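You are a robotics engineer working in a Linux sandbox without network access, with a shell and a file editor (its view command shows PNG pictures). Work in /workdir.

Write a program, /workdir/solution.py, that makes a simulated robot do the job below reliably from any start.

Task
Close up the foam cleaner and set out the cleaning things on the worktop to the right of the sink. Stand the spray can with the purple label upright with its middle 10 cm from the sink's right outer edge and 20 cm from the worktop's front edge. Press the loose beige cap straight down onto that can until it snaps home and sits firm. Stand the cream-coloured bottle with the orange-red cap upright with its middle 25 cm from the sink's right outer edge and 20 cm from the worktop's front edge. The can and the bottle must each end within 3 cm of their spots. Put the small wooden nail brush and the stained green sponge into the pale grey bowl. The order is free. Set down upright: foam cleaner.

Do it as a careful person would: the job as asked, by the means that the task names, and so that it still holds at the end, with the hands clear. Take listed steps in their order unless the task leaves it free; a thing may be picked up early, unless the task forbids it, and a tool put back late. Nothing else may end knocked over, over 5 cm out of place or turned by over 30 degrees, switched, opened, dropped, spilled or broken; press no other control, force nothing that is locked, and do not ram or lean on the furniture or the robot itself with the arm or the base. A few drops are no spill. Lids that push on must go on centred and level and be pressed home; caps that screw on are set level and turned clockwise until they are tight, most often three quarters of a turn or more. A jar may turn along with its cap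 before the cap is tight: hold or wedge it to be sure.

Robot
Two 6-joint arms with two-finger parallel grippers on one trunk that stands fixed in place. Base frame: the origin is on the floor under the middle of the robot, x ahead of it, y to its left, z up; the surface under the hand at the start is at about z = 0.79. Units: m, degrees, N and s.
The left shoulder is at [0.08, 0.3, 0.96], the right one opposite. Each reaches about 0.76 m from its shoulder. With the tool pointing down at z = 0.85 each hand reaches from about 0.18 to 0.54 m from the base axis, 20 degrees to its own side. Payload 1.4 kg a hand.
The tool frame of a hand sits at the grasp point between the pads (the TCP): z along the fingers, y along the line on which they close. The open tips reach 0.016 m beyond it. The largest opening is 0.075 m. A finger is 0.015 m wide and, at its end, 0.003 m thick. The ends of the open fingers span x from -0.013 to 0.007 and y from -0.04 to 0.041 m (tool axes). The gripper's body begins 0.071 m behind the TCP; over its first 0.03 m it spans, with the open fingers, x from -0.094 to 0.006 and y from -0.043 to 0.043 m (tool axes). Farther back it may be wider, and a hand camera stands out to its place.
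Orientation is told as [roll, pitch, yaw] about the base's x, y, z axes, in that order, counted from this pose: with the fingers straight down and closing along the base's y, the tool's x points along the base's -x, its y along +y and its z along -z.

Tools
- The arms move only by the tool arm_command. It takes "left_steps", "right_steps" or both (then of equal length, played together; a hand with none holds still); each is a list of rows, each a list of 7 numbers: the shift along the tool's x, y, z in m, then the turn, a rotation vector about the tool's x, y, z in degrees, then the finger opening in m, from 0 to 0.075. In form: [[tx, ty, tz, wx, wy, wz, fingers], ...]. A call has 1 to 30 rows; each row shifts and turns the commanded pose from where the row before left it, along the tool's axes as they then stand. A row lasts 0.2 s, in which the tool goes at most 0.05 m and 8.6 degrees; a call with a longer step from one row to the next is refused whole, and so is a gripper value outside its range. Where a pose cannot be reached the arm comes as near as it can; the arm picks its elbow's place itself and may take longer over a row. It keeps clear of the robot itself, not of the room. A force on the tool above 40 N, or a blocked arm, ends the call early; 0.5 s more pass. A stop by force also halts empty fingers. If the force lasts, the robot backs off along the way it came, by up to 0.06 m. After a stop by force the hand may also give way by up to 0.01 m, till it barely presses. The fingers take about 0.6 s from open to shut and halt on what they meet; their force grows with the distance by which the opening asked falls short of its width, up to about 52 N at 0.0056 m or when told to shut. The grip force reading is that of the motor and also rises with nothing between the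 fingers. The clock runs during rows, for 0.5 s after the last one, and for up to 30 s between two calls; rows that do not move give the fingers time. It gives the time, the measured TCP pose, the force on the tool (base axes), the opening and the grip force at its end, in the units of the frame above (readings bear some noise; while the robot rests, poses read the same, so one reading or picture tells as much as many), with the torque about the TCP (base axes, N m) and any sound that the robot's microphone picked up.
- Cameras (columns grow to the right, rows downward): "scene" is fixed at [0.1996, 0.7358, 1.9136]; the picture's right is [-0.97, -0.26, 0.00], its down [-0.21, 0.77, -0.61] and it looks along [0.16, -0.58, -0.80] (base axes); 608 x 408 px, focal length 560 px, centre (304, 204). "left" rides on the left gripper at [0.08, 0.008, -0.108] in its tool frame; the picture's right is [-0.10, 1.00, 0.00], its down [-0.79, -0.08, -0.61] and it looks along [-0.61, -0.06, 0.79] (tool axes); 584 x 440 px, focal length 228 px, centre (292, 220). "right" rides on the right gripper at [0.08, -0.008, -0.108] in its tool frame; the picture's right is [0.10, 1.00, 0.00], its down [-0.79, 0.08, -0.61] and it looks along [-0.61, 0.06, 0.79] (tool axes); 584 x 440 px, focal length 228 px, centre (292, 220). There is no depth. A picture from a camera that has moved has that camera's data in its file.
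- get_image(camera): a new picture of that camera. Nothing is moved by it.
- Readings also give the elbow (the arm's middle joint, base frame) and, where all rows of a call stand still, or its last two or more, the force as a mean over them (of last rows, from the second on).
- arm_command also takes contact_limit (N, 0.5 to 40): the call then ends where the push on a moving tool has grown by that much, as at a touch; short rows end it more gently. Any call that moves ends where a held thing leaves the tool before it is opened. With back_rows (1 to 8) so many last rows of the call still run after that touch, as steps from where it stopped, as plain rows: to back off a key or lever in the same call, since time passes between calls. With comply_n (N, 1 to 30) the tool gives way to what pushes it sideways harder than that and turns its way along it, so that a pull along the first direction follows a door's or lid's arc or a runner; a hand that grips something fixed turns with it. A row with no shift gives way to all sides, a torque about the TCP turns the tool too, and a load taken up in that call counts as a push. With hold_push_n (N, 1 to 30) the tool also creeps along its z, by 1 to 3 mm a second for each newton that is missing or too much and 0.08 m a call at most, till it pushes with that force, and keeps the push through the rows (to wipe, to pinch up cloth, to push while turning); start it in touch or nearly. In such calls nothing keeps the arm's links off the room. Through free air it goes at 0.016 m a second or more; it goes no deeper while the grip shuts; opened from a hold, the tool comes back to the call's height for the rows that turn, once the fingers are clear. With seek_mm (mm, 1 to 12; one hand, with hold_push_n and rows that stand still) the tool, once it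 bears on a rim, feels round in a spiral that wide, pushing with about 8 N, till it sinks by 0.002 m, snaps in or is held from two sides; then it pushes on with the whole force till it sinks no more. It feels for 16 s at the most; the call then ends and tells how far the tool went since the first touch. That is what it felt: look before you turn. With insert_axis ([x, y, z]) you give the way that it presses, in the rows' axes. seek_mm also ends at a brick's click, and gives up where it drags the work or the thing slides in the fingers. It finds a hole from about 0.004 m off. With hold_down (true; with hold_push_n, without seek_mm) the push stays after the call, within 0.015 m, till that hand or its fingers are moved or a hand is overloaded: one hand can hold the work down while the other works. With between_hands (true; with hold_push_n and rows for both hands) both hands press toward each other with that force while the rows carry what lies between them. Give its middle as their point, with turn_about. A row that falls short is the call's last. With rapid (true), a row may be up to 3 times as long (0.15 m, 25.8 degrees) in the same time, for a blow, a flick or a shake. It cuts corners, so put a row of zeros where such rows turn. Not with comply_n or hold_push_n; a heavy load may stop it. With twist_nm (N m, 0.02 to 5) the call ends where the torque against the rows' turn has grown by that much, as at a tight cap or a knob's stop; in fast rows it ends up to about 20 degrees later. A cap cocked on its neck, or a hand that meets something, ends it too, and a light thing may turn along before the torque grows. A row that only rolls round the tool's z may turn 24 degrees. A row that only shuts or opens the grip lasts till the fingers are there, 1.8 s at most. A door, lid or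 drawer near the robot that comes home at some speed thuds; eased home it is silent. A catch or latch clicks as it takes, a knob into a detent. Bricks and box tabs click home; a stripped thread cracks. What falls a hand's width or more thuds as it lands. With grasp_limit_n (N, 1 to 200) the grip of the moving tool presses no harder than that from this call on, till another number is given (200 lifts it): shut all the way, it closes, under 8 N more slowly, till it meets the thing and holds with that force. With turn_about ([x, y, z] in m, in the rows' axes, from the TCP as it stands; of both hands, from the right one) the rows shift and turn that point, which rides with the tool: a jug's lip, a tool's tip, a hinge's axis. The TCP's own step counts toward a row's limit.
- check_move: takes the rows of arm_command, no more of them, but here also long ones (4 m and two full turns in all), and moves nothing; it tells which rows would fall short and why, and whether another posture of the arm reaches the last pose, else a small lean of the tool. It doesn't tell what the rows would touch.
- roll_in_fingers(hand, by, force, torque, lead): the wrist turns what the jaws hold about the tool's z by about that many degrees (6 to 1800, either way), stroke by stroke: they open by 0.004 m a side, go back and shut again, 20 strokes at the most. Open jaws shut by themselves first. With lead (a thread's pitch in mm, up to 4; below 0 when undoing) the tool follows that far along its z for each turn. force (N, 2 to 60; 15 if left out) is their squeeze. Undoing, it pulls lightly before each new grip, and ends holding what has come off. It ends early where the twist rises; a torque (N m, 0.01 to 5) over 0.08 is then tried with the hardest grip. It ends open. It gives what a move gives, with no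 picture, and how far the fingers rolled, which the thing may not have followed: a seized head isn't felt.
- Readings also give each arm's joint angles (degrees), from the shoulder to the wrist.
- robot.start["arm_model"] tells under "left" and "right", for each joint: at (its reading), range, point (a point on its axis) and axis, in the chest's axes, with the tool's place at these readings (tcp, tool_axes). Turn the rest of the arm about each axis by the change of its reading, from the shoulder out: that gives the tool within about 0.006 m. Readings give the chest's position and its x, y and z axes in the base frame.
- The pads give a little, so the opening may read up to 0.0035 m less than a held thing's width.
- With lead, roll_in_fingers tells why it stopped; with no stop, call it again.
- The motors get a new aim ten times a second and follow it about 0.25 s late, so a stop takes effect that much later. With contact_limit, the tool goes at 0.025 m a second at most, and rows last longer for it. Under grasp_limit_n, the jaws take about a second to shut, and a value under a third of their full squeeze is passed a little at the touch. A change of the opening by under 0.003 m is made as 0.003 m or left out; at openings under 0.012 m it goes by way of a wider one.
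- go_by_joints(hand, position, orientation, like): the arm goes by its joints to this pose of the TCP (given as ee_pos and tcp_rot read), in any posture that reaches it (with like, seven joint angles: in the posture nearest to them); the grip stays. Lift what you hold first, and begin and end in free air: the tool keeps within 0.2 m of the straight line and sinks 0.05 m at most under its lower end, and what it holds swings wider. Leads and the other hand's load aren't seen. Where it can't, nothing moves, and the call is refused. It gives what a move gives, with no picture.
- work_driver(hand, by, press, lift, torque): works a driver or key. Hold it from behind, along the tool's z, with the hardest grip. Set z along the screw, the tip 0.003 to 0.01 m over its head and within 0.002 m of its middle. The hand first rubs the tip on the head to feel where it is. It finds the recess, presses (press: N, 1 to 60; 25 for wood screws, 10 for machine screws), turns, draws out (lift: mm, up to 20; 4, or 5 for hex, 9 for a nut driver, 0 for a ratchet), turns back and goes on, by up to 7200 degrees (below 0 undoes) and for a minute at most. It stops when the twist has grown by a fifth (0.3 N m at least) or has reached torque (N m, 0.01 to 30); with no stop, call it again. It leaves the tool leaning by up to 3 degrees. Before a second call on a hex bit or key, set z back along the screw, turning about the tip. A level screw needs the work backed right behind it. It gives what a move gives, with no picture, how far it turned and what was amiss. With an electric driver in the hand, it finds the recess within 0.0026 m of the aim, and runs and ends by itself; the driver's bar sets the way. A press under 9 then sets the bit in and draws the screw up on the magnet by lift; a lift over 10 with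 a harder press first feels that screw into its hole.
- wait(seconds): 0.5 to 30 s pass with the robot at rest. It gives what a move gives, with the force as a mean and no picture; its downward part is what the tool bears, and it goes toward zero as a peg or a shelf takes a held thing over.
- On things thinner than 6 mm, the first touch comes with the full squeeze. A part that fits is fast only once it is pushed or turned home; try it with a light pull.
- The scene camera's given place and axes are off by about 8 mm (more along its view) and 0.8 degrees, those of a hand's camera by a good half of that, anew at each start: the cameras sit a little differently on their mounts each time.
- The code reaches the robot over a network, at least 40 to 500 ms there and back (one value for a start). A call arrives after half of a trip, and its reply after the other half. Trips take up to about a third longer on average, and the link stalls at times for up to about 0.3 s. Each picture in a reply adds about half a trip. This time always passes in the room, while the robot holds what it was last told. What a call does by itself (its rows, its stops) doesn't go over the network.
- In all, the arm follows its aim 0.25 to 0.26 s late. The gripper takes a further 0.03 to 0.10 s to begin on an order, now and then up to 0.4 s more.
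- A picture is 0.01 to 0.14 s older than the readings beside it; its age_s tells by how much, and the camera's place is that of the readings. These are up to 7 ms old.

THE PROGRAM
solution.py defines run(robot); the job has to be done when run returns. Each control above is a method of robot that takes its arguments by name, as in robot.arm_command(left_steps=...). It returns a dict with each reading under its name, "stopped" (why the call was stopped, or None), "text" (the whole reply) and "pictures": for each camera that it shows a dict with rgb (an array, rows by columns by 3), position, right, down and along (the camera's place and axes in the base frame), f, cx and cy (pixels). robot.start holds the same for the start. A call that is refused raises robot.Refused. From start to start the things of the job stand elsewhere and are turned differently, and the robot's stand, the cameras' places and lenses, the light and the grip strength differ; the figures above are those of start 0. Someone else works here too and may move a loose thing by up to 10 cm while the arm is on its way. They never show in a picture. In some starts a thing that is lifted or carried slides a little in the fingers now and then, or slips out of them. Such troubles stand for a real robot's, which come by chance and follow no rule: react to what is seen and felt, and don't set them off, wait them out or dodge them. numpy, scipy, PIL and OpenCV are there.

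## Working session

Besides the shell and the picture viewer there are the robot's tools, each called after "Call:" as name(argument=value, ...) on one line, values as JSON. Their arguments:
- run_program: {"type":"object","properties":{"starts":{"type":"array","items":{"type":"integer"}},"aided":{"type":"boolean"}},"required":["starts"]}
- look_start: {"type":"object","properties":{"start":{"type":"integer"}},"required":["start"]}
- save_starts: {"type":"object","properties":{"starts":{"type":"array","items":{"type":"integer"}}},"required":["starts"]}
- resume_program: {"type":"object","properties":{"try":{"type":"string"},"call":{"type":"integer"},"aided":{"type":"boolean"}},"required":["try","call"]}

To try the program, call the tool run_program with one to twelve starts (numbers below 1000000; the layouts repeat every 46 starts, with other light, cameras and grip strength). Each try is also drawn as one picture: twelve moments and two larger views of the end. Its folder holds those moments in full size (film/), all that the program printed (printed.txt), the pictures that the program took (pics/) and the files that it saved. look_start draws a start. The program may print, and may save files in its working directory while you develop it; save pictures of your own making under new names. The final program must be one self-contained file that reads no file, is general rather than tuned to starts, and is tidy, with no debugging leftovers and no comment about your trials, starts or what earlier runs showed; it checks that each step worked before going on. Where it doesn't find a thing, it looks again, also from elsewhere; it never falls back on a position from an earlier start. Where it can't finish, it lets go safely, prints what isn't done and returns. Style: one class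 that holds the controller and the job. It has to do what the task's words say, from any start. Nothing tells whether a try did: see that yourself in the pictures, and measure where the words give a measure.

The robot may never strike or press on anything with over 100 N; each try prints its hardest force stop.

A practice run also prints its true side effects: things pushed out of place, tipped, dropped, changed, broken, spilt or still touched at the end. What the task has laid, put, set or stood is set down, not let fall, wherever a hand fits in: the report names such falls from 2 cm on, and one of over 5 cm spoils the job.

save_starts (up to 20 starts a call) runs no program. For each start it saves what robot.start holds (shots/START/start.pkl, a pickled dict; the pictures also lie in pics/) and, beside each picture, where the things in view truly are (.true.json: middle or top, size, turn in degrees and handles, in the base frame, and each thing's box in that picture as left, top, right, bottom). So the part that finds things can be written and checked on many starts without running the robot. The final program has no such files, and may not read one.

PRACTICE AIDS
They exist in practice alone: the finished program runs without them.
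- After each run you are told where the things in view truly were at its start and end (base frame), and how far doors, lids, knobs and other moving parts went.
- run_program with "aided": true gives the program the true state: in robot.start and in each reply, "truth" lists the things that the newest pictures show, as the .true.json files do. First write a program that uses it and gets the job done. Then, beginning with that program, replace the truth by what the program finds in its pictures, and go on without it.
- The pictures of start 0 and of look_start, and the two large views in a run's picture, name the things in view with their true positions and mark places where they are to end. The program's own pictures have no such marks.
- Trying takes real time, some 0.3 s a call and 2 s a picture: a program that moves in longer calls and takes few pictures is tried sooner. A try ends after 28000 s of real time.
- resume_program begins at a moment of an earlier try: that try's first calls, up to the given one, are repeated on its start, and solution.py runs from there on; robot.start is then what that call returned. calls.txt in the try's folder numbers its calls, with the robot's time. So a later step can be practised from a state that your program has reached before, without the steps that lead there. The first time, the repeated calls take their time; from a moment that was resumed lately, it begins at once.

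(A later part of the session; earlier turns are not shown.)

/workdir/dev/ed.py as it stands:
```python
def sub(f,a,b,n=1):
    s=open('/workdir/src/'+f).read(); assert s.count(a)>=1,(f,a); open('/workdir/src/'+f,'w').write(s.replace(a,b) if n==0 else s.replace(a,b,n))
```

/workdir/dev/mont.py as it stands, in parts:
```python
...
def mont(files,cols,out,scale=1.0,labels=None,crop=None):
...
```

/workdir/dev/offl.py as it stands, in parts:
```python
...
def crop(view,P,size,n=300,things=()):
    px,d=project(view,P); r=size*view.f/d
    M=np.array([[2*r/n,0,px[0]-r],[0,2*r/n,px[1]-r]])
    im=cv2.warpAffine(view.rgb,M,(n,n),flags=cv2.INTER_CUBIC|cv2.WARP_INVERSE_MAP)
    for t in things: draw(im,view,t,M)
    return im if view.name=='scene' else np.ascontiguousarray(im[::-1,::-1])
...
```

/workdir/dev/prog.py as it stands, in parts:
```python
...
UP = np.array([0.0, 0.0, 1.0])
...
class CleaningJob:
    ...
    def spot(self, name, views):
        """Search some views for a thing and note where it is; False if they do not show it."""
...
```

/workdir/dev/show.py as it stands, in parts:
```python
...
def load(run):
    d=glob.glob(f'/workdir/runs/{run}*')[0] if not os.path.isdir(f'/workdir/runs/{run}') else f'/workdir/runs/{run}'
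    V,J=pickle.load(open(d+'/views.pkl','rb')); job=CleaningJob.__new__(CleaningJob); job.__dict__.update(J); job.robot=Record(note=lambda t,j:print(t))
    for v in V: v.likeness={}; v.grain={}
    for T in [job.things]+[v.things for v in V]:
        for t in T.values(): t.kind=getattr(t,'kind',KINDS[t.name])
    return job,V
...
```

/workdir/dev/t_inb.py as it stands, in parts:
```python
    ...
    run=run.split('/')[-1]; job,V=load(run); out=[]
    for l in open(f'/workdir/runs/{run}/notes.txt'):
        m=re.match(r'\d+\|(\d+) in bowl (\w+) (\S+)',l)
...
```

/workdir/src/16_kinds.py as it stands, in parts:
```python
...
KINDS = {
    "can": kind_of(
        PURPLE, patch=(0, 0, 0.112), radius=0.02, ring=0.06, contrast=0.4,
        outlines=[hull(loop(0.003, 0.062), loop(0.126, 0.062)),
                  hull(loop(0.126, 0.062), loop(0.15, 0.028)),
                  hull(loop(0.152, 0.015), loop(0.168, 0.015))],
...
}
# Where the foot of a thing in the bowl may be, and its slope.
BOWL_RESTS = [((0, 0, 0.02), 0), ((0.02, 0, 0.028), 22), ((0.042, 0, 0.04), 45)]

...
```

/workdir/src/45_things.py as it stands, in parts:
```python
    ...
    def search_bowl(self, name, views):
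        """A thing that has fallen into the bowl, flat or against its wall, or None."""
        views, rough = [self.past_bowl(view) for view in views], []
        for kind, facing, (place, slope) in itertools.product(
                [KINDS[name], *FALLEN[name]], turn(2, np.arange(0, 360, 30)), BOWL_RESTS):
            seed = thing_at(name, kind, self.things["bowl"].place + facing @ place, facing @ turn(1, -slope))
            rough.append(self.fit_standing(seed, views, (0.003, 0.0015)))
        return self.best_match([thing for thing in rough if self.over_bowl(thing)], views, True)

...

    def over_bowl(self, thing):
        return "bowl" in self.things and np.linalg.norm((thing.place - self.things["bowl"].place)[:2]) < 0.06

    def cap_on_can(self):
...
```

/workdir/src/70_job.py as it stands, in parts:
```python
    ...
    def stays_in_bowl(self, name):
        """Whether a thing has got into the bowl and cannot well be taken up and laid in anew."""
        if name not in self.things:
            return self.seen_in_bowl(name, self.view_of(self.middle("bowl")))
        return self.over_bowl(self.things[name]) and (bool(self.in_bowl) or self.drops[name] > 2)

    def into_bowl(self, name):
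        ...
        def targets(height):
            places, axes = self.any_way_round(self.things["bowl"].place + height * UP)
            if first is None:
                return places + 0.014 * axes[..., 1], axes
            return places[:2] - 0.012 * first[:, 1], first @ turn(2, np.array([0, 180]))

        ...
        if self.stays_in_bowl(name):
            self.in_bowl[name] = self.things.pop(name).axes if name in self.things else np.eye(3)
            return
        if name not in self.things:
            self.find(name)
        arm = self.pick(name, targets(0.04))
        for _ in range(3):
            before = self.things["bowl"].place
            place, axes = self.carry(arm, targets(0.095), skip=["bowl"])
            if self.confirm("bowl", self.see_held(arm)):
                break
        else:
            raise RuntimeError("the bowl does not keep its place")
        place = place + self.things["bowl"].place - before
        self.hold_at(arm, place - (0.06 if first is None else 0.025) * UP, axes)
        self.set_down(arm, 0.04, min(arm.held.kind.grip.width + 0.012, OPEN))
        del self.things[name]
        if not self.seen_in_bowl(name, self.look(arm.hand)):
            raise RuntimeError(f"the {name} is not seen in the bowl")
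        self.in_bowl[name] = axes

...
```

Call:
run_program(starts=[0,1,5,11,14,16,34,35])

```text
start 0: the program ran to its end; ended at 330 s after 137 calls; force stops 0; side effects: none; picture: runs/018_start0/film.png
truly, at the start (base frame, m): foam cleaner can middle [0.565, -0.026, 0.865], turned -12.0 degrees; sink-side worktop top [0.44, -0.11, 0.79], turned -90.0 degrees; cream cleaner bottle middle [0.737, -0.011, 0.911], turned -98.0 degrees; nail brush middle [0.341, -0.374, 0.807], turned -62.0 degrees; cleaning bowl middle [0.608, -0.337, 0.824], turned -2.0 degrees; old scouring sponge middle [0.35, -0.2, 0.808]; used sediment cartridge middle [0.456, 0.3, 0.729], turned -89.0 degrees; used granular carbon cartridge middle [0.488, 0.245, 0.726], turned -90.0 degrees; used sediment cartridge middle [0.464, 0.157, 0.727], turned -90.0 degrees; used carbon block cartridge middle [0.527, 0.185, 0.725], turned -80.0 degrees; dish cloth middle [0.598, 0.411, 0.745], its own corners [[0.54, 0.448, 0.755], [0.653, 0.445, 0.754], [0.654, 0.4, 0.657], [0.542, 0.392, 0.657]], 25% lying open; foam can cap middle [0.35, -0.03, 0.813], turned -90.0 degrees; chopstick middle [0.65, -0.125, 0.905], turned -90.0 degrees; chopstick middle [0.664, -0.126, 0.905], turned -90.0 degrees; mixer lever middle [0.716, 0.362, 0.876], turned to 0.0 degrees (shut 0.0, open 28.0); chopstick middle [0.678, -0.127, 0.904], turned -90.0 degrees
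truly, at the end (base frame, m): foam cleaner can middle [0.565, -0.026, 0.865], turned -12.0 degrees; sink-side worktop top [0.44, -0.11, 0.79], turned -90.0 degrees; cream cleaner bottle middle [0.737, -0.011, 0.911], turned -98.0 degrees; nail brush middle [0.618, -0.336, 0.825], turned -82.0 degrees; cleaning bowl middle [0.608, -0.337, 0.824], turned -3.0 degrees; old scouring sponge middle [0.593, -0.342, 0.855]; chopstick middle [0.65, -0.125, 0.905], turned -90.0 degrees; chopstick middle [0.664, -0.126, 0.905], turned -90.0 degrees; chopstick middle [0.678, -0.127, 0.904], turned -90.0 degrees; chopstick middle [0.691, -0.127, 0.904], turned -90.0 degrees; chopstick holder middle [0.674, -0.099, 0.865], turned -94.0 degrees; pre-filter housing middle [0.77, -0.41, 0.928], turned -90.0 degrees; foam can button middle [0.565, -0.026, 0.951], slid to -0.0 (shut 0.0, open 0.003); pre-filter head middle [0.77, -0.41, 1.087], turned -90.0 degrees; cream cleaner bottle cap middle [0.737, -0.011, 1.026], turned -98.0 degrees; foam can cap middle [0.35, -0.03, 0.813], turned -90.0 degrees
truly, parts that move: mixer lever turns from 0 (shut) to 28 (open) degrees: 0 at the start, 0 to 0 on the way, 0 at the end; foam can button slides from 0 (shut) to 3 (open) mm: -0 at the start, -0 to -0 on the way, -0 at the end; top drawer slides from 0 (shut) to 400 (open) mm: 0 at the start, 0 to 0 on the way, 0 at the end
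A try to put the brush into the bowl has failed: dropped brush at 0.055.
A try to put the sponge into the bowl has failed: dropped sponge at 0.095.

start 1: the program ran to its end; ended at 192 s after 88 calls; force stops 0; side effects: nail brush was dropped, not set down; nail brush was let fall 6 cm into its place; picture: runs/018_start1/film.png
truly, at the start (base frame, m): foam cleaner can middle [0.649, -0.033, 0.865], turned 77.0 degrees; sink-side worktop top [0.44, -0.16, 0.79], turned -90.0 degrees; cream cleaner bottle middle [0.737, -0.061, 0.911], turned -98.0 degrees; nail brush middle [0.345, -0.425, 0.807], turned -126.0 degrees; cleaning bowl middle [0.521, -0.557, 0.824], turned -171.0 degrees; old scouring sponge middle [0.35, -0.25, 0.808]; used sediment cartridge middle [0.456, 0.25, 0.729], turned -89.0 degrees; used granular carbon cartridge middle [0.488, 0.195, 0.726], turned -90.0 degrees; foam can cap middle [0.35, -0.08, 0.813], turned -90.0 degrees; dish cloth middle [0.598, 0.361, 0.745], its own corners [[0.54, 0.398, 0.755], [0.653, 0.395, 0.754], [0.654, 0.35, 0.657], [0.542, 0.342, 0.657]], 25% lying open; used sediment cartridge middle [0.464, 0.107, 0.727], turned -90.0 degrees; used carbon block cartridge middle [0.527, 0.135, 0.725], turned -80.0 degrees; chopstick middle [0.65, -0.175, 0.905], turned -90.0 degrees; chopstick middle [0.664, -0.176, 0.905], turned -90.0 degrees; chopstick middle [0.678, -0.177, 0.904], turned -90.0 degrees; chopstick holder middle [0.674, -0.149, 0.865], turned -94.0 degrees
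truly, at the end (base frame, m): foam cleaner can middle [0.649, -0.033, 0.865], turned 77.0 degrees; sink-side worktop top [0.44, -0.16, 0.79], turned -90.0 degrees; cream cleaner bottle middle [0.737, -0.061, 0.911], turned -98.0 degrees; nail brush middle [0.523, -0.564, 0.825], turned 170.0 degrees; cleaning bowl middle [0.521, -0.558, 0.824], turned -170.0 degrees; old scouring sponge middle [0.499, -0.491, 0.875]; pre-filter housing middle [0.77, -0.46, 0.928], turned -90.0 degrees; pre-filter head middle [0.77, -0.46, 1.087], turned -90.0 degrees; adjustable spanner middle [0.68, -0.68, 0.798], turned -78.0 degrees; top drawer middle [0.489, -0.622, 0.627], slid to 0.0 (shut 0.0, open 0.4); chopstick middle [0.65, -0.175, 0.905], turned -90.0 degrees; chopstick middle [0.664, -0.176, 0.905], turned -90.0 degrees; chopstick middle [0.678, -0.177, 0.904], turned -90.0 degrees; chopstick middle [0.691, -0.177, 0.904], turned -90.0 degrees; chopstick holder middle [0.674, -0.149, 0.865], turned -94.0 degrees; torch middle [0.8, -0.71, 0.812], turned -70.0 degrees
truly, parts that move: foam can button slides from 0 (shut) to 3 (open) mm: -0 at the start, -0 to -0 on the way, -0 at the end; mixer lever turns from 0 (shut) to 28 (open) degrees: 0 at the start, 0 to 0 on the way, 0 at the end; mixer spout turns from 0 (shut) to 80 (open) degrees: 0 at the start, 0 to 0 on the way, 0 at the end; top drawer slides from 0 (shut) to 400 (open) mm: 0 at the start, 0 to 0 on the way, 0 at the end
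A try to put the brush into the bowl has failed: dropped brush at 0.020.
A try to put the sponge into the bowl has failed: dropped sponge at 0.055.

start 5: the program ran to its end; ended at 251 s after 105 calls; force stops 0; side effects: none; picture: runs/018_start5/film.png
truly, at the start (base frame, m): foam cleaner can middle [0.679, 0.142, 0.865], turned -114.0 degrees; sink-side worktop top [0.44, 0.04, 0.79], turned -90.0 degrees; cream cleaner bottle middle [0.737, 0.139, 0.911], turned -98.0 degrees; nail brush middle [0.35, -0.154, 0.807], turned 141.0 degrees; cleaning bowl middle [0.509, -0.356, 0.824], turned -39.0 degrees; old scouring sponge middle [0.35, -0.05, 0.808]; used sediment cartridge middle [0.464, 0.307, 0.727], turned -90.0 degrees; foam can cap middle [0.35, 0.12, 0.813], turned -90.0 degrees; used granular carbon cartridge middle [0.488, 0.395, 0.726], turned -90.0 degrees; used carbon block cartridge middle [0.527, 0.335, 0.725], turned -80.0 degrees; used sediment cartridge middle [0.456, 0.45, 0.729], turned -89.0 degrees; foam can button middle [0.679, 0.142, 0.951], slid to -0.0 (shut 0.0, open 0.003); adjustable spanner middle [0.68, -0.48, 0.798], turned -78.0 degrees; dish cloth middle [0.598, 0.561, 0.745], its own corners [[0.54, 0.598, 0.755], [0.653, 0.595, 0.754], [0.654, 0.55, 0.657], [0.542, 0.542, 0.657]], 25% lying open; drinking tap lever middle [0.751, 0.243, 0.829], turned to 90.0 degrees (shut 0.0, open 90.0); chopstick holder middle [0.674, 0.051, 0.865], turned -94.0 degrees
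truly, at the end (base frame, m): foam cleaner can middle [0.679, 0.142, 0.865], turned -114.0 degrees; sink-side worktop top [0.44, 0.04, 0.79], turned -90.0 degrees; cream cleaner bottle middle [0.737, 0.139, 0.911], turned -98.0 degrees; nail brush middle [0.505, -0.348, 0.824], turned 98.0 degrees; cleaning bowl middle [0.509, -0.356, 0.824], turned -39.0 degrees; old scouring sponge middle [0.51, -0.351, 0.859]; pre-filter housing middle [0.77, -0.26, 0.928], turned -90.0 degrees; adjustable spanner middle [0.68, -0.48, 0.798], turned -78.0 degrees; pre-filter head middle [0.77, -0.26, 1.087], turned -90.0 degrees; chopstick middle [0.65, 0.025, 0.905], turned -90.0 degrees; torch middle [0.8, -0.51, 0.812], turned -70.0 degrees; chopstick middle [0.664, 0.024, 0.905], turned -90.0 degrees; tumbler middle [0.65, -0.68, 0.836], turned -90.0 degrees; chopstick middle [0.678, 0.023, 0.904], turned -90.0 degrees; chopstick middle [0.691, 0.023, 0.904], turned -90.0 degrees; chopstick holder middle [0.674, 0.051, 0.865], turned -94.0 degrees
truly, parts that move: foam can button slides from 0 (shut) to 3 (open) mm: -0 at the start, -0 to -0 on the way, -0 at the end; drinking tap lever turns from 0 (shut) to 90 (open) degrees: 90 at the start, 90 to 90 on the way, 90 at the end; top drawer slides from 0 (shut) to 400 (open) mm: 0 at the start, 0 to 0 on the way, 0 at the end
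A try to put the brush into the bowl has failed: dropped brush at 0.040.
A try to put the sponge into the bowl has failed: dropped sponge at 0.020.

start 11: the program ran to its end; ended at 192 s after 93 calls; force stops 0; side effects: none; picture: runs/018_start11/film.png
truly, at the start (base frame, m): foam cleaner can middle [0.568, -0.061, 0.865], turned -56.0 degrees; sink-side worktop top [0.44, -0.11, 0.79], turned -90.0 degrees; cream cleaner bottle middle [0.737, -0.011, 0.911], turned -98.0 degrees; nail brush middle [0.396, -0.499, 0.807], turned 174.0 degrees; cleaning bowl middle [0.438, -0.384, 0.824], turned 87.0 degrees; old scouring sponge middle [0.35, -0.2, 0.808]; used sediment cartridge middle [0.456, 0.3, 0.729], turned -89.0 degrees; used granular carbon cartridge middle [0.488, 0.245, 0.726], turned -90.0 degrees; used sediment cartridge middle [0.464, 0.157, 0.727], turned -90.0 degrees; used carbon block cartridge middle [0.527, 0.185, 0.725], turned -80.0 degrees; dish cloth middle [0.598, 0.411, 0.745], its own corners [[0.54, 0.448, 0.755], [0.653, 0.445, 0.754], [0.654, 0.4, 0.657], [0.542, 0.392, 0.657]], 25% lying open; foam can cap middle [0.35, -0.03, 0.813], turned -90.0 degrees; foam can button middle [0.568, -0.061, 0.951], slid to -0.0 (shut 0.0, open 0.003); chopstick middle [0.65, -0.125, 0.905], turned -90.0 degrees; chopstick middle [0.664, -0.126, 0.905], turned -90.0 degrees; mixer lever middle [0.716, 0.362, 0.876], turned to 0.0 degrees (shut 0.0, open 28.0)
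truly, at the end (base frame, m): foam cleaner can middle [0.568, -0.061, 0.865], turned -56.0 degrees; sink-side worktop top [0.44, -0.11, 0.79], turned -90.0 degrees; cream cleaner bottle middle [0.737, -0.011, 0.911], turned -98.0 degrees; nail brush middle [0.435, -0.39, 0.828], turned 161.0 degrees; cleaning bowl middle [0.438, -0.384, 0.824], turned 87.0 degrees; old scouring sponge middle [0.444, -0.37, 0.859]; chopstick middle [0.65, -0.125, 0.905], turned -90.0 degrees; foam can button middle [0.568, -0.061, 0.951], slid to -0.0 (shut 0.0, open 0.003); chopstick middle [0.664, -0.126, 0.905], turned -90.0 degrees; chopstick middle [0.678, -0.127, 0.904], turned -90.0 degrees; pre-filter housing middle [0.77, -0.41, 0.928], turned -90.0 degrees; chopstick middle [0.691, -0.127, 0.904], turned -90.0 degrees; pre-filter head middle [0.77, -0.41, 1.087], turned -90.0 degrees; foam can cap middle [0.35, -0.03, 0.813], turned -90.0 degrees; chopstick holder middle [0.674, -0.099, 0.865], turned -94.0 degrees; top drawer middle [0.489, -0.572, 0.627], slid to 0.0 (shut 0.0, open 0.4)
truly, parts that move: foam can button slides from 0 (shut) to 3 (open) mm: -0 at the start, -0 to -0 on the way, -0 at the end; mixer lever turns from 0 (shut) to 28 (open) degrees: 0 at the start, 0 to 0 on the way, 0 at the end; top drawer slides from 0 (shut) to 400 (open) mm: 0 at the start, 0 to 0 on the way, 0 at the end; middle drawer slides from 0 (shut) to 400 (open) mm: 0 at the start, 0 to 0 on the way, 0 at the end
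A try to put the brush into the bowl has failed: dropped brush at 0.070.
A try to put the sponge into the bowl has failed: dropped sponge at 0.000.

start 14: the program ran to its end; ended at 207 s after 102 calls; force stops 0; side effects: none; picture: runs/018_start14/film.png
truly, at the start (base frame, m): foam cleaner can middle [0.531, 0.17, 0.865], turned -82.0 degrees; sink-side worktop top [0.39, 0.09, 0.79], turned -90.0 degrees; cream cleaner bottle middle [0.687, 0.189, 0.911], turned -98.0 degrees; nail brush middle [0.281, -0.151, 0.807], turned -102.0 degrees; cleaning bowl middle [0.493, -0.32, 0.824], turned 0.0 degrees; old scouring sponge middle [0.3, 0.0, 0.808]; used sediment cartridge middle [0.414, 0.357, 0.727], turned -90.0 degrees; foam can cap middle [0.3, 0.17, 0.813], turned -90.0 degrees; foam can button middle [0.531, 0.17, 0.951], slid to -0.0 (shut 0.0, open 0.003); used carbon block cartridge middle [0.477, 0.385, 0.725], turned -80.0 degrees; used granular carbon cartridge middle [0.438, 0.445, 0.726], turned -90.0 degrees; used sediment cartridge middle [0.406, 0.5, 0.729], turned -89.0 degrees; adjustable spanner middle [0.63, -0.43, 0.798], turned -78.0 degrees; chopstick holder middle [0.624, 0.101, 0.865], turned -94.0 degrees; chopstick middle [0.6, 0.075, 0.905], turned -90.0 degrees; drinking tap lever middle [0.701, 0.293, 0.829], turned to 90.0 degrees (shut 0.0, open 90.0)
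truly, at the end (base frame, m): foam cleaner can middle [0.531, 0.17, 0.865], turned -82.0 degrees; sink-side worktop top [0.39, 0.09, 0.79], turned -90.0 degrees; cream cleaner bottle middle [0.687, 0.189, 0.911], turned -98.0 degrees; nail brush middle [0.5, -0.327, 0.825], turned -139.0 degrees; cleaning bowl middle [0.493, -0.32, 0.824], turned 0.0 degrees; old scouring sponge middle [0.482, -0.307, 0.855]; adjustable spanner middle [0.63, -0.43, 0.798], turned -78.0 degrees; pre-filter housing middle [0.72, -0.21, 0.928], turned -90.0 degrees; pre-filter head middle [0.72, -0.21, 1.087], turned -90.0 degrees; torch middle [0.75, -0.46, 0.812], turned -70.0 degrees; tumbler middle [0.6, -0.63, 0.836], turned -90.0 degrees; used sediment cartridge middle [0.414, 0.357, 0.727], turned -90.0 degrees; chopstick middle [0.6, 0.075, 0.905], turned -90.0 degrees; chopstick middle [0.614, 0.074, 0.905], turned -90.0 degrees; chopstick middle [0.628, 0.073, 0.904], turned -90.0 degrees; foam can cap middle [0.3, 0.17, 0.813], turned -90.0 degrees
truly, parts that move: foam can button slides from 0 (shut) to 3 (open) mm: -0 at the start, -0 to -0 on the way, -0 at the end; drinking tap lever turns from 0 (shut) to 90 (open) degrees: 90 at the start, 90 to 90 on the way, 90 at the end; top drawer slides from 0 (shut) to 400 (open) mm: 0 at the start, 0 to 0 on the way, 0 at the end
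A try to put the brush into the bowl has failed: dropped brush at 0.055.
A try to put the sponge into the bowl has failed: dropped sponge at 0.000.

start 16: the program ran to its end; ended at 254 s after 101 calls; force stops 0; side effects: nail brush was dropped, not set down; nail brush was let fall 5 cm into its place; picture: runs/018_start16/film.png
truly, at the start (base frame, m): foam cleaner can middle [0.543, 0.078, 0.865], turned -53.0 degrees; sink-side worktop top [0.44, -0.06, 0.79], turned -90.0 degrees; cream cleaner bottle middle [0.737, 0.039, 0.911], turned -98.0 degrees; nail brush middle [0.398, -0.277, 0.807], turned 176.0 degrees; cleaning bowl middle [0.562, -0.327, 0.824], turned -14.0 degrees; old scouring sponge middle [0.35, -0.15, 0.808]; used sediment cartridge middle [0.456, 0.35, 0.729], turned -89.0 degrees; used granular carbon cartridge middle [0.488, 0.295, 0.726], turned -90.0 degrees; used sediment cartridge middle [0.464, 0.207, 0.727], turned -90.0 degrees; used carbon block cartridge middle [0.527, 0.235, 0.725], turned -80.0 degrees; foam can button middle [0.543, 0.078, 0.951], slid to -0.0 (shut 0.0, open 0.003); foam can cap middle [0.35, 0.02, 0.813], turned -90.0 degrees; dish cloth middle [0.598, 0.461, 0.745], its own corners [[0.54, 0.498, 0.755], [0.653, 0.495, 0.754], [0.654, 0.45, 0.657], [0.542, 0.442, 0.657]], 25% lying open; chopstick middle [0.65, -0.075, 0.905], turned -90.0 degrees; chopstick middle [0.664, -0.076, 0.905], turned -90.0 degrees; top drawer middle [0.489, -0.522, 0.627], slid to 0.0 (shut 0.0, open 0.4)
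truly, at the end (base frame, m): foam cleaner can middle [0.543, 0.078, 0.865], turned -53.0 degrees; sink-side worktop top [0.44, -0.06, 0.79], turned -90.0 degrees; cream cleaner bottle middle [0.737, 0.039, 0.911], turned -98.0 degrees; nail brush middle [0.569, -0.321, 0.827], turned 8.0 degrees; cleaning bowl middle [0.562, -0.327, 0.824], turned -14.0 degrees; old scouring sponge middle [0.535, -0.314, 0.872]; pre-filter housing middle [0.77, -0.36, 0.928], turned -90.0 degrees; chopstick middle [0.65, -0.075, 0.905], turned -90.0 degrees; chopstick middle [0.664, -0.076, 0.905], turned -90.0 degrees; pre-filter head middle [0.77, -0.36, 1.087], turned -90.0 degrees; chopstick middle [0.678, -0.077, 0.904], turned -90.0 degrees; chopstick middle [0.691, -0.077, 0.904], turned -90.0 degrees; chopstick holder middle [0.674, -0.049, 0.865], turned -94.0 degrees; adjustable spanner middle [0.68, -0.58, 0.798], turned -78.0 degrees; foam can button middle [0.543, 0.078, 0.951], slid to -0.0 (shut 0.0, open 0.003); top drawer middle [0.489, -0.522, 0.627], slid to 0.0 (shut 0.0, open 0.4)
truly, parts that move: foam can button slides from 0 (shut) to 3 (open) mm: -0 at the start, -0 to -0 on the way, -0 at the end; top drawer slides from 0 (shut) to 400 (open) mm: 0 at the start, 0 to 0 on the way, 0 at the end; mixer lever turns from 0 (shut) to 28 (open) degrees: 0 at the start, 0 to 0 on the way, 0 at the end
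A try to put the brush into the bowl has failed: dropped brush at 0.040.
A try to put the sponge into the bowl has failed: dropped sponge at 0.040.

start 34: the program ran to its end; ended at 194 s after 92 calls; force stops 0; side effects: nail brush was dropped, not set down; nail brush was let fall 6 cm into its place; picture: runs/018_start34/film.png
truly, at the start (base frame, m): foam cleaner can middle [0.517, -0.137, 0.865], turned 100.0 degrees; sink-side worktop top [0.39, -0.16, 0.79], turned -90.0 degrees; cream cleaner bottle middle [0.687, -0.061, 0.911], turned -98.0 degrees; nail brush middle [0.348, -0.44, 0.807], turned -143.0 degrees; cleaning bowl middle [0.563, -0.389, 0.824], turned 10.0 degrees; old scouring sponge middle [0.3, -0.25, 0.808]; used sediment cartridge middle [0.406, 0.25, 0.729], turned -89.0 degrees; used granular carbon cartridge middle [0.438, 0.195, 0.726], turned -90.0 degrees; foam can button middle [0.517, -0.137, 0.951], slid to -0.0 (shut 0.0, open 0.003); dish cloth middle [0.548, 0.361, 0.745], its own corners [[0.49, 0.398, 0.755], [0.603, 0.395, 0.754], [0.604, 0.35, 0.657], [0.492, 0.342, 0.657]], 25% lying open; chopstick middle [0.6, -0.175, 0.905], turned -90.0 degrees; foam can cap middle [0.3, -0.08, 0.813], turned -90.0 degrees; used carbon block cartridge middle [0.477, 0.135, 0.725], turned -80.0 degrees; chopstick middle [0.614, -0.176, 0.905], turned -90.0 degrees; used sediment cartridge middle [0.414, 0.107, 0.727], turned -90.0 degrees; chopstick middle [0.628, -0.177, 0.904], turned -90.0 degrees
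truly, at the end (base frame, m): foam cleaner can middle [0.517, -0.137, 0.865], turned 100.0 degrees; sink-side worktop top [0.39, -0.16, 0.79], turned -90.0 degrees; cream cleaner bottle middle [0.687, -0.061, 0.911], turned -98.0 degrees; nail brush middle [0.57, -0.384, 0.828], turned 178.0 degrees; cleaning bowl middle [0.563, -0.389, 0.824], turned 10.0 degrees; old scouring sponge middle [0.563, -0.407, 0.855]; pre-filter housing middle [0.72, -0.46, 0.928], turned -90.0 degrees; chopstick middle [0.6, -0.175, 0.905], turned -90.0 degrees; pre-filter head middle [0.72, -0.46, 1.087], turned -90.0 degrees; chopstick middle [0.614, -0.176, 0.905], turned -90.0 degrees; chopstick middle [0.628, -0.177, 0.904], turned -90.0 degrees; chopstick middle [0.641, -0.177, 0.904], turned -90.0 degrees; foam can button middle [0.517, -0.137, 0.951], slid to -0.0 (shut 0.0, open 0.003); chopstick holder middle [0.624, -0.149, 0.865], turned -94.0 degrees; adjustable spanner middle [0.63, -0.68, 0.798], turned -78.0 degrees; cream cleaner bottle cap middle [0.687, -0.061, 1.026], turned -98.0 degrees
truly, parts that move: foam can button slides from 0 (shut) to 3 (open) mm: -0 at the start, -0 to -0 on the way, -0 at the end; mixer spout turns from 0 (shut) to 80 (open) degrees: 0 at the start, 0 to 0 on the way, 0 at the end; mixer lever turns from 0 (shut) to 28 (open) degrees: 0 at the start, 0 to 0 on the way, 0 at the end; tank cupboard door turns from 0 (shut) to 110 (open) degrees: 0 at the start, 0 to 0 on the way, 0 at the end
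A try to put the brush into the bowl has failed: dropped brush at 0.000.
A try to put the sponge into the bowl has failed: dropped sponge at 0.000.

start 35: the program ran to its end; ended at 220 s after 89 calls; force stops 0; side effects: nail brush was let fall 4 cm into its place; picture: runs/018_start35/film.png
truly, at the start (base frame, m): foam cleaner can middle [0.601, 0.114, 0.865], turned -112.0 degrees; sink-side worktop top [0.39, -0.01, 0.79], turned -90.0 degrees; cream cleaner bottle middle [0.687, 0.089, 0.911], turned -98.0 degrees; nail brush middle [0.314, -0.221, 0.807], turned -53.0 degrees; cleaning bowl middle [0.526, -0.241, 0.824], turned 85.0 degrees; old scouring sponge middle [0.3, -0.1, 0.808]; used sediment cartridge middle [0.414, 0.257, 0.727], turned -90.0 degrees; used granular carbon cartridge middle [0.438, 0.345, 0.726], turned -90.0 degrees; used carbon block cartridge middle [0.477, 0.285, 0.725], turned -80.0 degrees; used sediment cartridge middle [0.406, 0.4, 0.729], turned -89.0 degrees; foam can button middle [0.601, 0.114, 0.951], slid to -0.0 (shut 0.0, open 0.003); dish cloth middle [0.548, 0.511, 0.745], its own corners [[0.49, 0.548, 0.755], [0.603, 0.545, 0.754], [0.604, 0.5, 0.657], [0.492, 0.492, 0.657]], 25% lying open; pre-filter housing middle [0.72, -0.31, 0.928], turned -90.0 degrees; drinking tap lever middle [0.701, 0.193, 0.829], turned to 90.0 degrees (shut 0.0, open 90.0); chopstick middle [0.6, -0.025, 0.905], turned -90.0 degrees; chopstick middle [0.614, -0.026, 0.905], turned -90.0 degrees
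truly, at the end (base frame, m): foam cleaner can middle [0.601, 0.114, 0.865], turned -112.0 degrees; sink-side worktop top [0.39, -0.01, 0.79], turned -90.0 degrees; cream cleaner bottle middle [0.687, 0.089, 0.911], turned -98.0 degrees; nail brush middle [0.529, -0.235, 0.823], turned -115.0 degrees; cleaning bowl middle [0.526, -0.241, 0.824], turned 85.0 degrees; old scouring sponge middle [0.512, -0.233, 0.86]; pre-filter housing middle [0.72, -0.31, 0.928], turned -90.0 degrees; pre-filter head middle [0.72, -0.31, 1.087], turned -90.0 degrees; chopstick middle [0.6, -0.025, 0.905], turned -90.0 degrees; chopstick middle [0.614, -0.026, 0.905], turned -90.0 degrees; chopstick middle [0.628, -0.027, 0.904], turned -90.0 degrees; chopstick middle [0.641, -0.027, 0.904], turned -90.0 degrees; chopstick holder middle [0.624, 0.001, 0.865], turned -94.0 degrees; adjustable spanner middle [0.63, -0.53, 0.798], turned -78.0 degrees; foam can button middle [0.601, 0.114, 0.951], slid to -0.0 (shut 0.0, open 0.003); cream cleaner bottle cap middle [0.687, 0.089, 1.026], turned -98.0 degrees
truly, parts that move: foam can button slides from 0 (shut) to 3 (open) mm: -0 at the start, -0 to -0 on the way, -0 at the end; drinking tap lever turns from 0 (shut) to 90 (open) degrees: 90 at the start, 90 to 90 on the way, 90 at the end; top drawer slides from 0 (shut) to 400 (open) mm: 0 at the start, 0 to 0 on the way, 0 at the end
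A try to put the brush into the bowl has failed: dropped brush at 0.040.
A try to put the sponge into the bowl has failed: dropped sponge at 0.040.
```

```bash
cd /workdir; for s in 0 1 5 16 34 35; do echo "=== $s"; grep -vE "locate|settle|travel|lower" runs/018_start$s/notes.txt | sed -n '/DROP brush/,$p' | cut -c1-130 | sed -E 's/ +/ /g' | head -34; done
```

```text
=== 0
35|15 DROP brush 0.06
39|15 TROUBLE dropped brush at 0.055
39|15 release brush [ 532. -351.7 887.5] 0.14
42|16 flat 4.92 leaning 5.90
42|16 search brush [ 748.1 -321.2 805. ] -76.05 17.53 0.01 0.31 0.28 0.86
42|16 flat 0.11 leaning 1.96
42|16 search brush [ 533.1 -377. 820.2] -83.00 46.24 0.03 0.15 0.29 0.49
44|17 flat 37.50 leaning 38.44
44|17 search brush [ 504.7 -395.3 790. ] 97.70 0.00 0.03 0.44 0.94 1.46
44|17 flat 0.35 leaning 1.22
44|17 search brush [ 538. -388.9 804.5] -93.66 35.77 0.03 0.24 0.00 0.58
46|18 flat 73.74 leaning 73.74
46|18 search brush [ 518.9 -392.8 790. ] -82.63 0.00 0.03 0.50 0.98 1.60
46|18 flat 0.27 leaning 17.12
46|18 search brush [ 527.2 -395.4 803.6] -38.59 54.25 0.03 0.22 0.51 0.74
47|19 grip brush right 2.71 4 [70. 25. 24. 20. 0.8]
50|20 recheck brush [0. 0. 0.] 0.44 0.84 1.40
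52|21 recheck brush [ 0. -1. 0.] 0.45 0.83 1.42
54|22 recheck brush [0. 0.4 0. ] 0.45 0.89 1.46
58|22 gripped brush 33.60 21.80
59|22 lifted [-4.6 1.3 -5.6] [-0.3, 0.3, -3.2]
62|24 recheck bowl [-0.5 1. 0. ] 0.30 0.56 1.16
71|24 release brush [ 610.4 -333.6 806.8] 0.14
75|25 in bowl brush 0.22 382
76|26 grip sponge right 2.21 32 [50. 23. 0. 0. 3.]
78|27 recheck sponge [-1. 0. 0.] 0.45 0.98 1.45
82|28 recheck sponge [-0.6 0. 0. ] 0.43 0.90 1.37
89|29 recheck sponge [0. 0. 0.] 0.46 0.97 1.47
92|29 gripped sponge 43.20 6.00
93|29 lifted [-2.5 0.5 0.7] [2.3, 1.8, -4.1]
95|30 DROP sponge 0.10
99|30 TROUBLE dropped sponge at 0.095
99|30 release sponge [ 502. -292.1 887.1] 0.38
104|31 grip sponge right 2.05 9 [ 60. 23. -24. 10. 0.9]
=== 1
35|15 DROP brush 0.02
39|15 TROUBLE dropped brush at 0.020
39|15 release brush [ 499.9 -531.6 885.9] 0.47
42|16 flat 5.99 leaning 5.99
42|16 search brush [ 723. -346.5 790. ] 99.23 0.00 0.01 0.32 0.28 0.90
42|16 flat 8.88 leaning 9.42
42|16 search brush [ 515. -560. 810.] -153.44 0.00 0.03 0.29 0.82 1.03
44|17 flat 0.40 leaning 0.93
44|17 search brush [ 614.9 -506.5 819.7] -108.68 18.20 0.01 0.10 0.01 0.26
44|17 flat 25.67 leaning 26.62
44|17 search brush [ 515. -560. 810.] -153.44 0.00 0.03 0.35 0.82 1.18
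45|18 grip brush right 0.56 16 [60. 25. 0. 0. 9.]
50|18 gripped brush 33.70 25.40
51|18 lifted [ 0.6 1.6 -5.8] [6.2, -4.3, -2.7]
54|20 recheck bowl [0. 2.1 0. ] 0.27 0.65 1.12
62|20 release brush [ 517.7 -568.3 813.5] 0.09
66|21 in bowl brush 0.18 380
67|22 grip sponge right 1.01 16 [60. 23. 0. 0. 3.]
69|23 recheck sponge [0. 0. 0.] 0.45 0.98 1.47
71|24 recheck sponge [-1. 0. 0.] 0.43 0.95 1.40
73|25 recheck sponge [-0.6 0.4 0. ] 0.42 0.90 1.35
75|25 gripped sponge 45.40 6.30
76|25 lifted [-0.1 -0.1 -1. ] [0.3, -0.1, -3.2]
78|26 DROP sponge 0.06
82|26 TROUBLE dropped sponge at 0.055
82|26 release sponge [ 495. -493.8 886.3] 0.07
85|27 flat 5.75 leaning 5.75
85|27 search sponge [ 527.4 -485. 790. ] 171.28 0.00 0.05 0.23 0.35 0.68
85|27 flat 10.36 leaning 10.36
85|27 search sponge [ 502. -530.9 810. ] 160.31 0.00 0.03 0.32 0.94 1.15
87|28 flat 22.85 leaning 25.40
87|28 search sponge [ 468.9 -492.1 790. ] 76.53 0.00 0.05 0.23 0.74 0.85
87|28 flat 23.93 leaning 23.93
87|28 search sponge [ 502.3 -541.6 810. ] 168.11 0.00 0.03 0.25 0.94 0.98
=== 5
47|21 DROP brush 0.04
51|21 TROUBLE dropped brush at 0.040
51|21 release brush [ 492.1 -328.8 882.4] 0.15
54|22 flat 8.48 leaning 8.96
54|22 search brush [274.5 71.2 790. ] -87.64 0.00 0.03 0.28 0.38 0.84
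54|22 flat 4.04 leaning 7.51
54|22 search brush [ 521.2 -315.9 841.3] 68.13 49.41 0.01 0.26 0.84 0.96
56|23 flat 21.07 leaning 21.07
56|23 search brush [ 573.9 -326.2 790. ] -137.77 0.00 0.03 0.24 0.88 0.94
56|23 flat 24.18 leaning 24.18
56|23 search brush [ 516. -308.5 830. ] 95.16 45.00 0.03 0.32 0.85 1.13
57|24 GONE brush 0.16 0.67 1.00
58|25 flat 8.20 leaning 9.51
58|25 search brush [274. 81.2 812. ] 89.14 7.68 0.03 0.30 0.38 0.89
58|25 flat 7.44 leaning 7.44
58|25 search brush [ 510.8 -316.3 810. ] 100.43 0.00 0.01 0.22 0.85 0.87
60|26 flat 16.41 leaning 21.07
60|26 search brush [ 582.8 -320.7 772. ] 39.69 3.44 0.03 0.24 0.89 0.95
60|26 flat 25.62 leaning 26.72
60|26 search brush [ 514. -310. 830.] 96.30 45.00 0.03 0.37 0.87 1.24
62|27 flat 21.57 leaning 21.57
62|27 search brush [ 544.5 -271. 790. ] 80.59 0.00 0.03 0.20 0.52 0.70
62|27 flat 48.15 leaning 54.63
62|27 search brush [ 511.5 -311.5 830. ] 100.31 45.00 0.03 0.37 0.85 1.24
62|27 grip brush right 0.50 16 [70. 25. 0. 0. 9.]
67|27 gripped brush 33.60 23.90
68|27 lifted [-2.9 -1.9 -6.1] [0.7, -0.4, -2.9]
71|29 recheck bowl [-0.6 1. 0. ] 0.32 0.70 1.27
77|29 release brush [ 502.8 -357.3 821.3] 1.14
81|30 in bowl brush 0.19 382
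82|31 grip sponge right 0.98 32 [70. 23. 0. 0. 3.]
84|32 recheck sponge [0. 0. 0.] 0.49 0.95 1.55
86|33 recheck sponge [0. 0. 0.] 0.45 0.88 1.43
88|34 recheck sponge [-0.6 0.6 0. ] 0.42 0.82 1.32
=== 16
41|18 DROP brush 0.04
45|18 TROUBLE dropped brush at 0.040
45|18 release brush [ 524.9 -336.7 886.4] 0.17
48|19 flat 7.75 leaning 7.75
48|19 search brush [ 630. -279. 790.] -144.33 0.00 0.01 0.27 0.73 0.94
48|19 flat 7.41 leaning 8.28
48|19 search brush [ 582.4 -343.8 830. ] -65.29 45.00 0.01 0.23 0.97 0.94
50|20 flat 10.94 leaning 11.82
50|20 search brush [ 655. -288.5 790. ] -89.15 0.00 0.01 0.19 0.60 0.71
50|20 flat 22.99 leaning 23.41
50|20 search brush [ 598. -326. 830.] 6.88 45.00 0.01 0.40 0.81 1.31
52|21 flat 21.24 leaning 21.24
52|21 search brush [ 667.5 -335.5 790. ] -68.59 0.00 0.03 0.20 0.72 0.77
52|21 flat 49.31 leaning 49.67
52|21 search brush [ 599.9 -324.5 830. ] 11.09 45.00 0.01 0.44 0.83 1.40
53|22 GONE brush 0.20 0.74 1.00
54|23 flat 8.12 leaning 8.12
54|23 search brush [ 629. -279. 790.] -142.71 0.00 0.01 0.27 0.77 0.97
54|23 flat 7.77 leaning 8.52
54|23 search brush [ 581.4 -344. 830. ] -72.97 45.00 0.01 0.25 0.97 0.99
56|24 flat 17.89 leaning 18.37
56|24 search brush [ 654. -342.5 790. ] 172.72 0.00 0.03 0.25 0.85 0.94
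56|24 flat 36.12 leaning 39.93
56|24 search brush [ 603. -325.5 830. ] 10.89 45.00 0.01 0.42 0.82 1.35
56|24 grip brush right 0.51 16 [60. 23. 0. 0. 9.]
60|24 gripped brush 35.60 22.30
61|24 lifted [-1. -0.4 -4.6] [0.1, 0.5, -4.1]
64|26 recheck bowl [-1. -1.4 0. ] 0.29 0.53 1.12
74|26 release brush [ 564.2 -319.9 827.4] 0.42
78|27 in bowl brush 0.10 373
79|28 grip sponge right 0.97 32 [70. 23. 0. 0. 3.]
81|29 recheck sponge [0. 0. 0.] 0.47 0.99 1.51
84|30 recheck sponge [-0.6 0. 0. ] 0.42 0.96 1.37
86|31 recheck sponge [-0.4 0.6 0. ] 0.40 0.92 1.32
=== 34
35|15 DROP brush 0.00
39|15 TROUBLE dropped brush at 0.000
39|15 release brush [ 563.5 -405.3 884.4] 0.28
42|16 flat 5.91 leaning 5.91
42|16 search brush [ 655. -372. 790.] 95.28 0.00 0.01 0.29 0.34 0.84
42|16 flat 7.51 leaning 9.10
42|16 search brush [ 572.9 -380.6 815.6] 21.25 40.74 0.01 0.26 0.97 1.03
44|17 flat 8.14 leaning 8.14
44|17 search brush [ 653.9 -381.9 790. ] -164.83 0.00 0.01 0.18 0.33 0.58
44|17 flat 31.01 leaning 35.12
44|17 search brush [ 574.3 -388. 818. ] -4.22 22.00 0.01 0.35 0.79 1.18
45|18 grip brush right 0.49 16 [70. 23. 0. 0. 9.]
53|18 gripped brush 36.00 22.10
54|18 lifted [-6.6 3.6 -9.7] [1.0, -1.2, -2.6]
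57|20 recheck bowl [-0.4 0. 0. ] 0.29 0.77 1.21
64|20 release brush [ 565. -377.2 817.8] 0.19
68|21 in bowl brush 0.11 381
69|22 grip sponge right 1.00 16 [70. 23. 0. 0. 3.]
71|23 recheck sponge [-0.4 0.4 0. ] 0.48 0.98 1.55
73|24 recheck sponge [0. 0. 0.] 0.46 0.98 1.49
75|25 recheck sponge [-0.6 0.4 0. ] 0.44 0.95 1.42
79|25 gripped sponge 45.20 6.60
80|25 lifted [0.3 0.2 2.6] [1.8, 0.2, -2.2]
82|26 DROP sponge 0.00
86|26 TROUBLE dropped sponge at 0.000
86|26 release sponge [ 565.1 -402.5 886.2] 0.17
89|27 flat 13.69 leaning 13.69
89|27 search sponge [ 572.1 -420. 818. ] 10.31 22.00 0.03 0.35 0.85 1.18
91|28 flat 22.45 leaning 22.45
91|28 search sponge [ 670. -430. 790.] -176.12 0.00 0.03 0.25 0.93 0.97
91|28 flat 34.29 leaning 50.33
91|28 search sponge [ 566.4 -403.7 842. ] -3.98 14.69 0.03 0.45 0.93 1.43
=== 35
38|15 DROP brush 0.04
42|15 TROUBLE dropped brush at 0.040
42|15 release brush [ 474.2 -242.2 889.6] 0.63
45|16 flat 7.10 leaning 7.10
45|16 search brush [193. 50. 790.] 86.17 0.00 0.03 0.25 0.34 0.74
45|16 flat 6.75 leaning 6.75
45|16 search brush [ 544.5 -193.1 830. ] 82.35 45.00 0.03 0.25 0.69 0.90
47|17 flat 25.04 leaning 26.05
47|17 search brush [ 642.7 -188.1 790. ] -130.65 0.00 0.03 0.34 0.93 1.21
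47|17 flat 20.84 leaning 21.63
47|17 search brush [ 537. -191.6 830. ] 66.88 45.00 0.03 0.33 0.95 1.20
49|18 flat 23.41 leaning 27.96
49|18 search brush [ 629.3 -187.1 796. ] -129.06 6.23 0.01 0.28 0.50 0.88
49|18 flat 31.86 leaning 33.91
49|18 search brush [ 532.1 -193.5 830. ] 75.47 45.00 0.03 0.39 0.90 1.30
50|19 grip brush right 0.50 16 [70. 25. 0. 0. 9.]
54|19 gripped brush 33.70 20.50
55|19 lifted [-1.4 0.2 -3.1] [0.0, -0.7, -2.7]
58|21 recheck bowl [0.6 0.4 0. ] 0.35 0.83 1.43
63|21 release brush [ 516.6 -231.1 825.1] 1.13
67|22 in bowl brush 0.24 382
68|23 grip sponge right 0.98 32 [70. 23. 0. 0. 3.]
70|24 recheck sponge [0. 0. 0.] 0.48 0.96 1.53
72|25 recheck sponge [-0.4 -0.4 0. ] 0.44 0.95 1.44
74|26 recheck sponge [-0.4 0. 0. ] 0.42 0.89 1.34
76|26 gripped sponge 46.20 6.60
77|26 lifted [-0.6 0.2 -0.5] [-0.7, 0.0, -3.9]
79|27 DROP sponge 0.04
83|27 TROUBLE dropped sponge at 0.040
83|27 release sponge [ 501.5 -218.4 886.3] 0.08
86|28 flat 7.06 leaning 7.06
86|28 search sponge [ 553.5 -318.5 790. ] -157.73 0.00 0.03 0.27 0.24 0.75
86|28 flat 14.55 leaning 14.55
86|28 search sponge [ 494.1 -266.6 830. ] 171.98 45.00 0.03 0.30 0.97 1.09
```

```bash
cd /workdir; grep -vE "locate|settle|travel|lower" runs/018_start1/notes.txt | sed -n '/DROP sponge/,$p' | cut -c1-130; cd dev; python3 show.py 018_start1 3 0.7 26 27 28 29
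```

```text
78|26 DROP sponge 0.06
82|26 TROUBLE dropped sponge at 0.055
82|26 release sponge [ 495.  -493.8  886.3] 0.07
85|27 flat 5.75 leaning 5.75
85|27 search sponge [ 527.4 -485.   790. ] 171.28 0.00 0.05 0.23 0.35 0.68
85|27 flat 10.36 leaning 10.36
85|27 search sponge [ 502.  -530.9  810. ] 160.31 0.00 0.03 0.32 0.94 1.15
87|28 flat 22.85 leaning 25.40
87|28 search sponge [ 468.9 -492.1  790. ] 76.53 0.00 0.05 0.23 0.74 0.85
87|28 flat 23.93 leaning 23.93
87|28 search sponge [ 502.3 -541.6  810. ] 168.11 0.00 0.03 0.25 0.94 0.98
```

View /tmp/m.png

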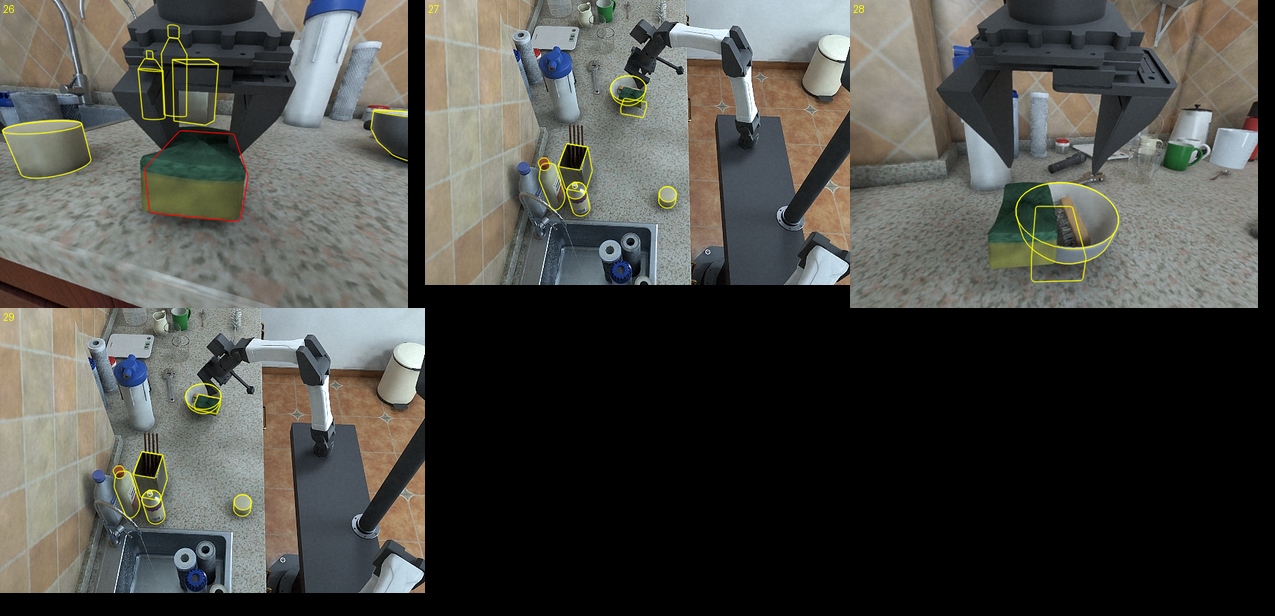

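```bash
cd /workdir/dev; PYTHONPATH=. python3 - <<'EOF'
from ed import sub
sub('16_kinds.py','''# Where the foot of a thing in the bowl may be, and its slope.
BOWL_RESTS = [((0, 0, 0.02), 0), ((0.02, 0, 0.028), 22), ((0.042, 0, 0.04), 45)]''','''# Where the foot of a thing may be that has fallen into the bowl or onto its rim, and its slope.
BOWL_RESTS = [((0, 0, 0.02), 0), ((0.02, 0, 0.028), 22), ((0.042, 0, 0.04), 45), ((0, 0.06, 0.068), 0)]''')
sub('45_things.py','''    def over_bowl(self, thing):
        return "bowl" in self.things and np.linalg.norm((thing.place - self.things["bowl"].place)[:2]) < 0.06
''','''    def over_bowl(self, thing, within=0.078):
        return "bowl" in self.things and np.linalg.norm((thing.place - self.things["bowl"].place)[:2]) < within
''')
sub('45_things.py','''"""A thing that has fallen into the bowl, flat or against its wall, or None."""''','''"""A thing that has fallen into the bowl, against its wall or onto its rim, or None."""''')
sub('70_job.py','''self.over_bowl(self.things[name]) and (bool''','''self.over_bowl(self.things[name], 0.04) and (bool''')
sub('70_job.py','''targets(0.095), skip''','''targets(0.08), skip''')
sub('70_job.py','''(0.06 if first is None else 0.025) * UP''','''(0.045 if first is None else 0.01) * UP''')
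EOF
cd ..; bash dev/build.sh; cd dev; cat > t_fallen3.py <<'EOF'
from show import *
import re
ims=[];lab=[]
for run in sorted(glob.glob('/workdir/runs/018_*')):
    run=run.split('/')[-1]; job,V=load(run)
    for l in open(f'/workdir/runs/{run}/notes.txt'):
        m=re.match(r'\d+\|(\d+) DROP (brush|sponge)',l)
        if not m: continue
        k=int(m[1]); n=m[2]; job.things=dict(V[k+1].things); job.kinds=dict(KINDS); L=[]; job.robot=Record(note=lambda t,j:L.append(t))
        vs=[V[k+1],V[k+2]]; t0=time.time(); job.things.pop(n,None); r=job.spot(n,vs); t=job.things.get(n)
        print(run[9:],n,r,*[re.sub(' +',' ',x[7:]) for x in L if x.startswith('search')],'%.1fs'%(time.time()-t0))
        if t is None: continue
        P=t.place+t.axes@[0,0,.017]
        for v in vs: ims.append(crop(v,P,0.09,150,[t])); lab.append(run[9:]+n[0])
mont(ims,8,'/tmp/m.png',1,labels=lab)
EOF
python3 t_fallen3.py
```

```text
0 brush True brush [ 504.7 -395.3 790. ] 97.70 0.00 0.03 0.44 0.94 1.46 brush [ 490.7 -330.8 835.9] 104.24 31.46 0.01 0.16 0.79 0.70 3.4s
0 sponge True sponge [ 495. -303. 790.] 102.09 0.00 0.03 0.49 0.98 1.55 sponge [ 574.9 -323.1 810. ] 125.59 0.00 0.03 0.23 0.01 0.54 3.4s
1 brush True brush [ 614.9 -506.5 819.7] -108.68 18.20 0.01 0.10 0.01 0.26 brush [ 515. -560. 810.] -153.44 0.00 0.03 0.35 0.82 1.18 3.1s
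1 sponge True sponge [ 468.9 -492.1 790. ] 76.53 0.00 0.05 0.23 0.74 0.85 sponge [ 497. -488.9 858. ] -17.19 0.00 0.03 0.47 0.95 1.50 4.4s
11 brush True brush [ 437. -556. 790.] 160.62 0.00 0.01 0.34 0.59 1.06 brush [ 449.7 -466.8 858. ] -160.43 0.00 0.03 0.08 0.62 0.44 4.0s
11 sponge True sponge [ 421.3 -371.4 834.7] 151.82 25.07 0.03 0.41 0.96 1.36 3.9s
14 brush True brush [ 357.7 -334.6 790. ] -135.64 0.00 0.03 0.47 0.90 1.50 brush [ 441.2 -375.1 868. ] 152.00 7.31 0.03 0.09 0.01 0.23 3.4s
14 sponge True sponge [ 492.5 -300.6 830. ] 53.12 45.00 0.03 0.42 0.99 1.38 3.4s
16 brush True brush [ 655. -288.5 790. ] -89.15 0.00 0.01 0.19 0.60 0.71 brush [ 598. -326. 830.] 6.88 45.00 0.01 0.40 0.81 1.31 3.1s
16 sponge True sponge [ 628. -282.5 790. ] -170.47 0.00 0.03 0.20 0.96 0.86 sponge [ 549.1 -318.9 848.7] -170.13 20.91 0.03 0.37 0.96 1.26 4.8s
34 brush True brush [ 653.9 -381.9 790. ] -164.83 0.00 0.01 0.18 0.33 0.58 brush [ 574.3 -388. 818. ] -4.22 22.00 0.01 0.35 0.79 1.18 3.7s
34 sponge True sponge [ 670. -430. 790.] -176.12 0.00 0.03 0.25 0.93 0.97 sponge [ 566.4 -403.7 842. ] -3.98 14.69 0.03 0.45 0.93 1.43 4.1s
35 brush True brush [ 642.7 -188.1 790. ] -130.65 0.00 0.03 0.34 0.93 1.21 brush [ 537. -191.6 830. ] 66.88 45.00 0.03 0.33 0.95 1.20 3.6s
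35 sponge True sponge [ 514.1 -224. 840.2] 70.76 18.81 0.03 0.49 0.99 1.56 4.1s
5 brush True brush [ 573.9 -326.2 790. ] -137.77 0.00 0.03 0.24 0.88 0.94 brush [ 516. -308.5 830. ] 95.16 45.00 0.03 0.32 0.85 1.13 3.8s
5 sponge True sponge [ 511.4 -380. 818. ] -25.19 22.00 0.03 0.44 0.95 1.42 2.9s
```

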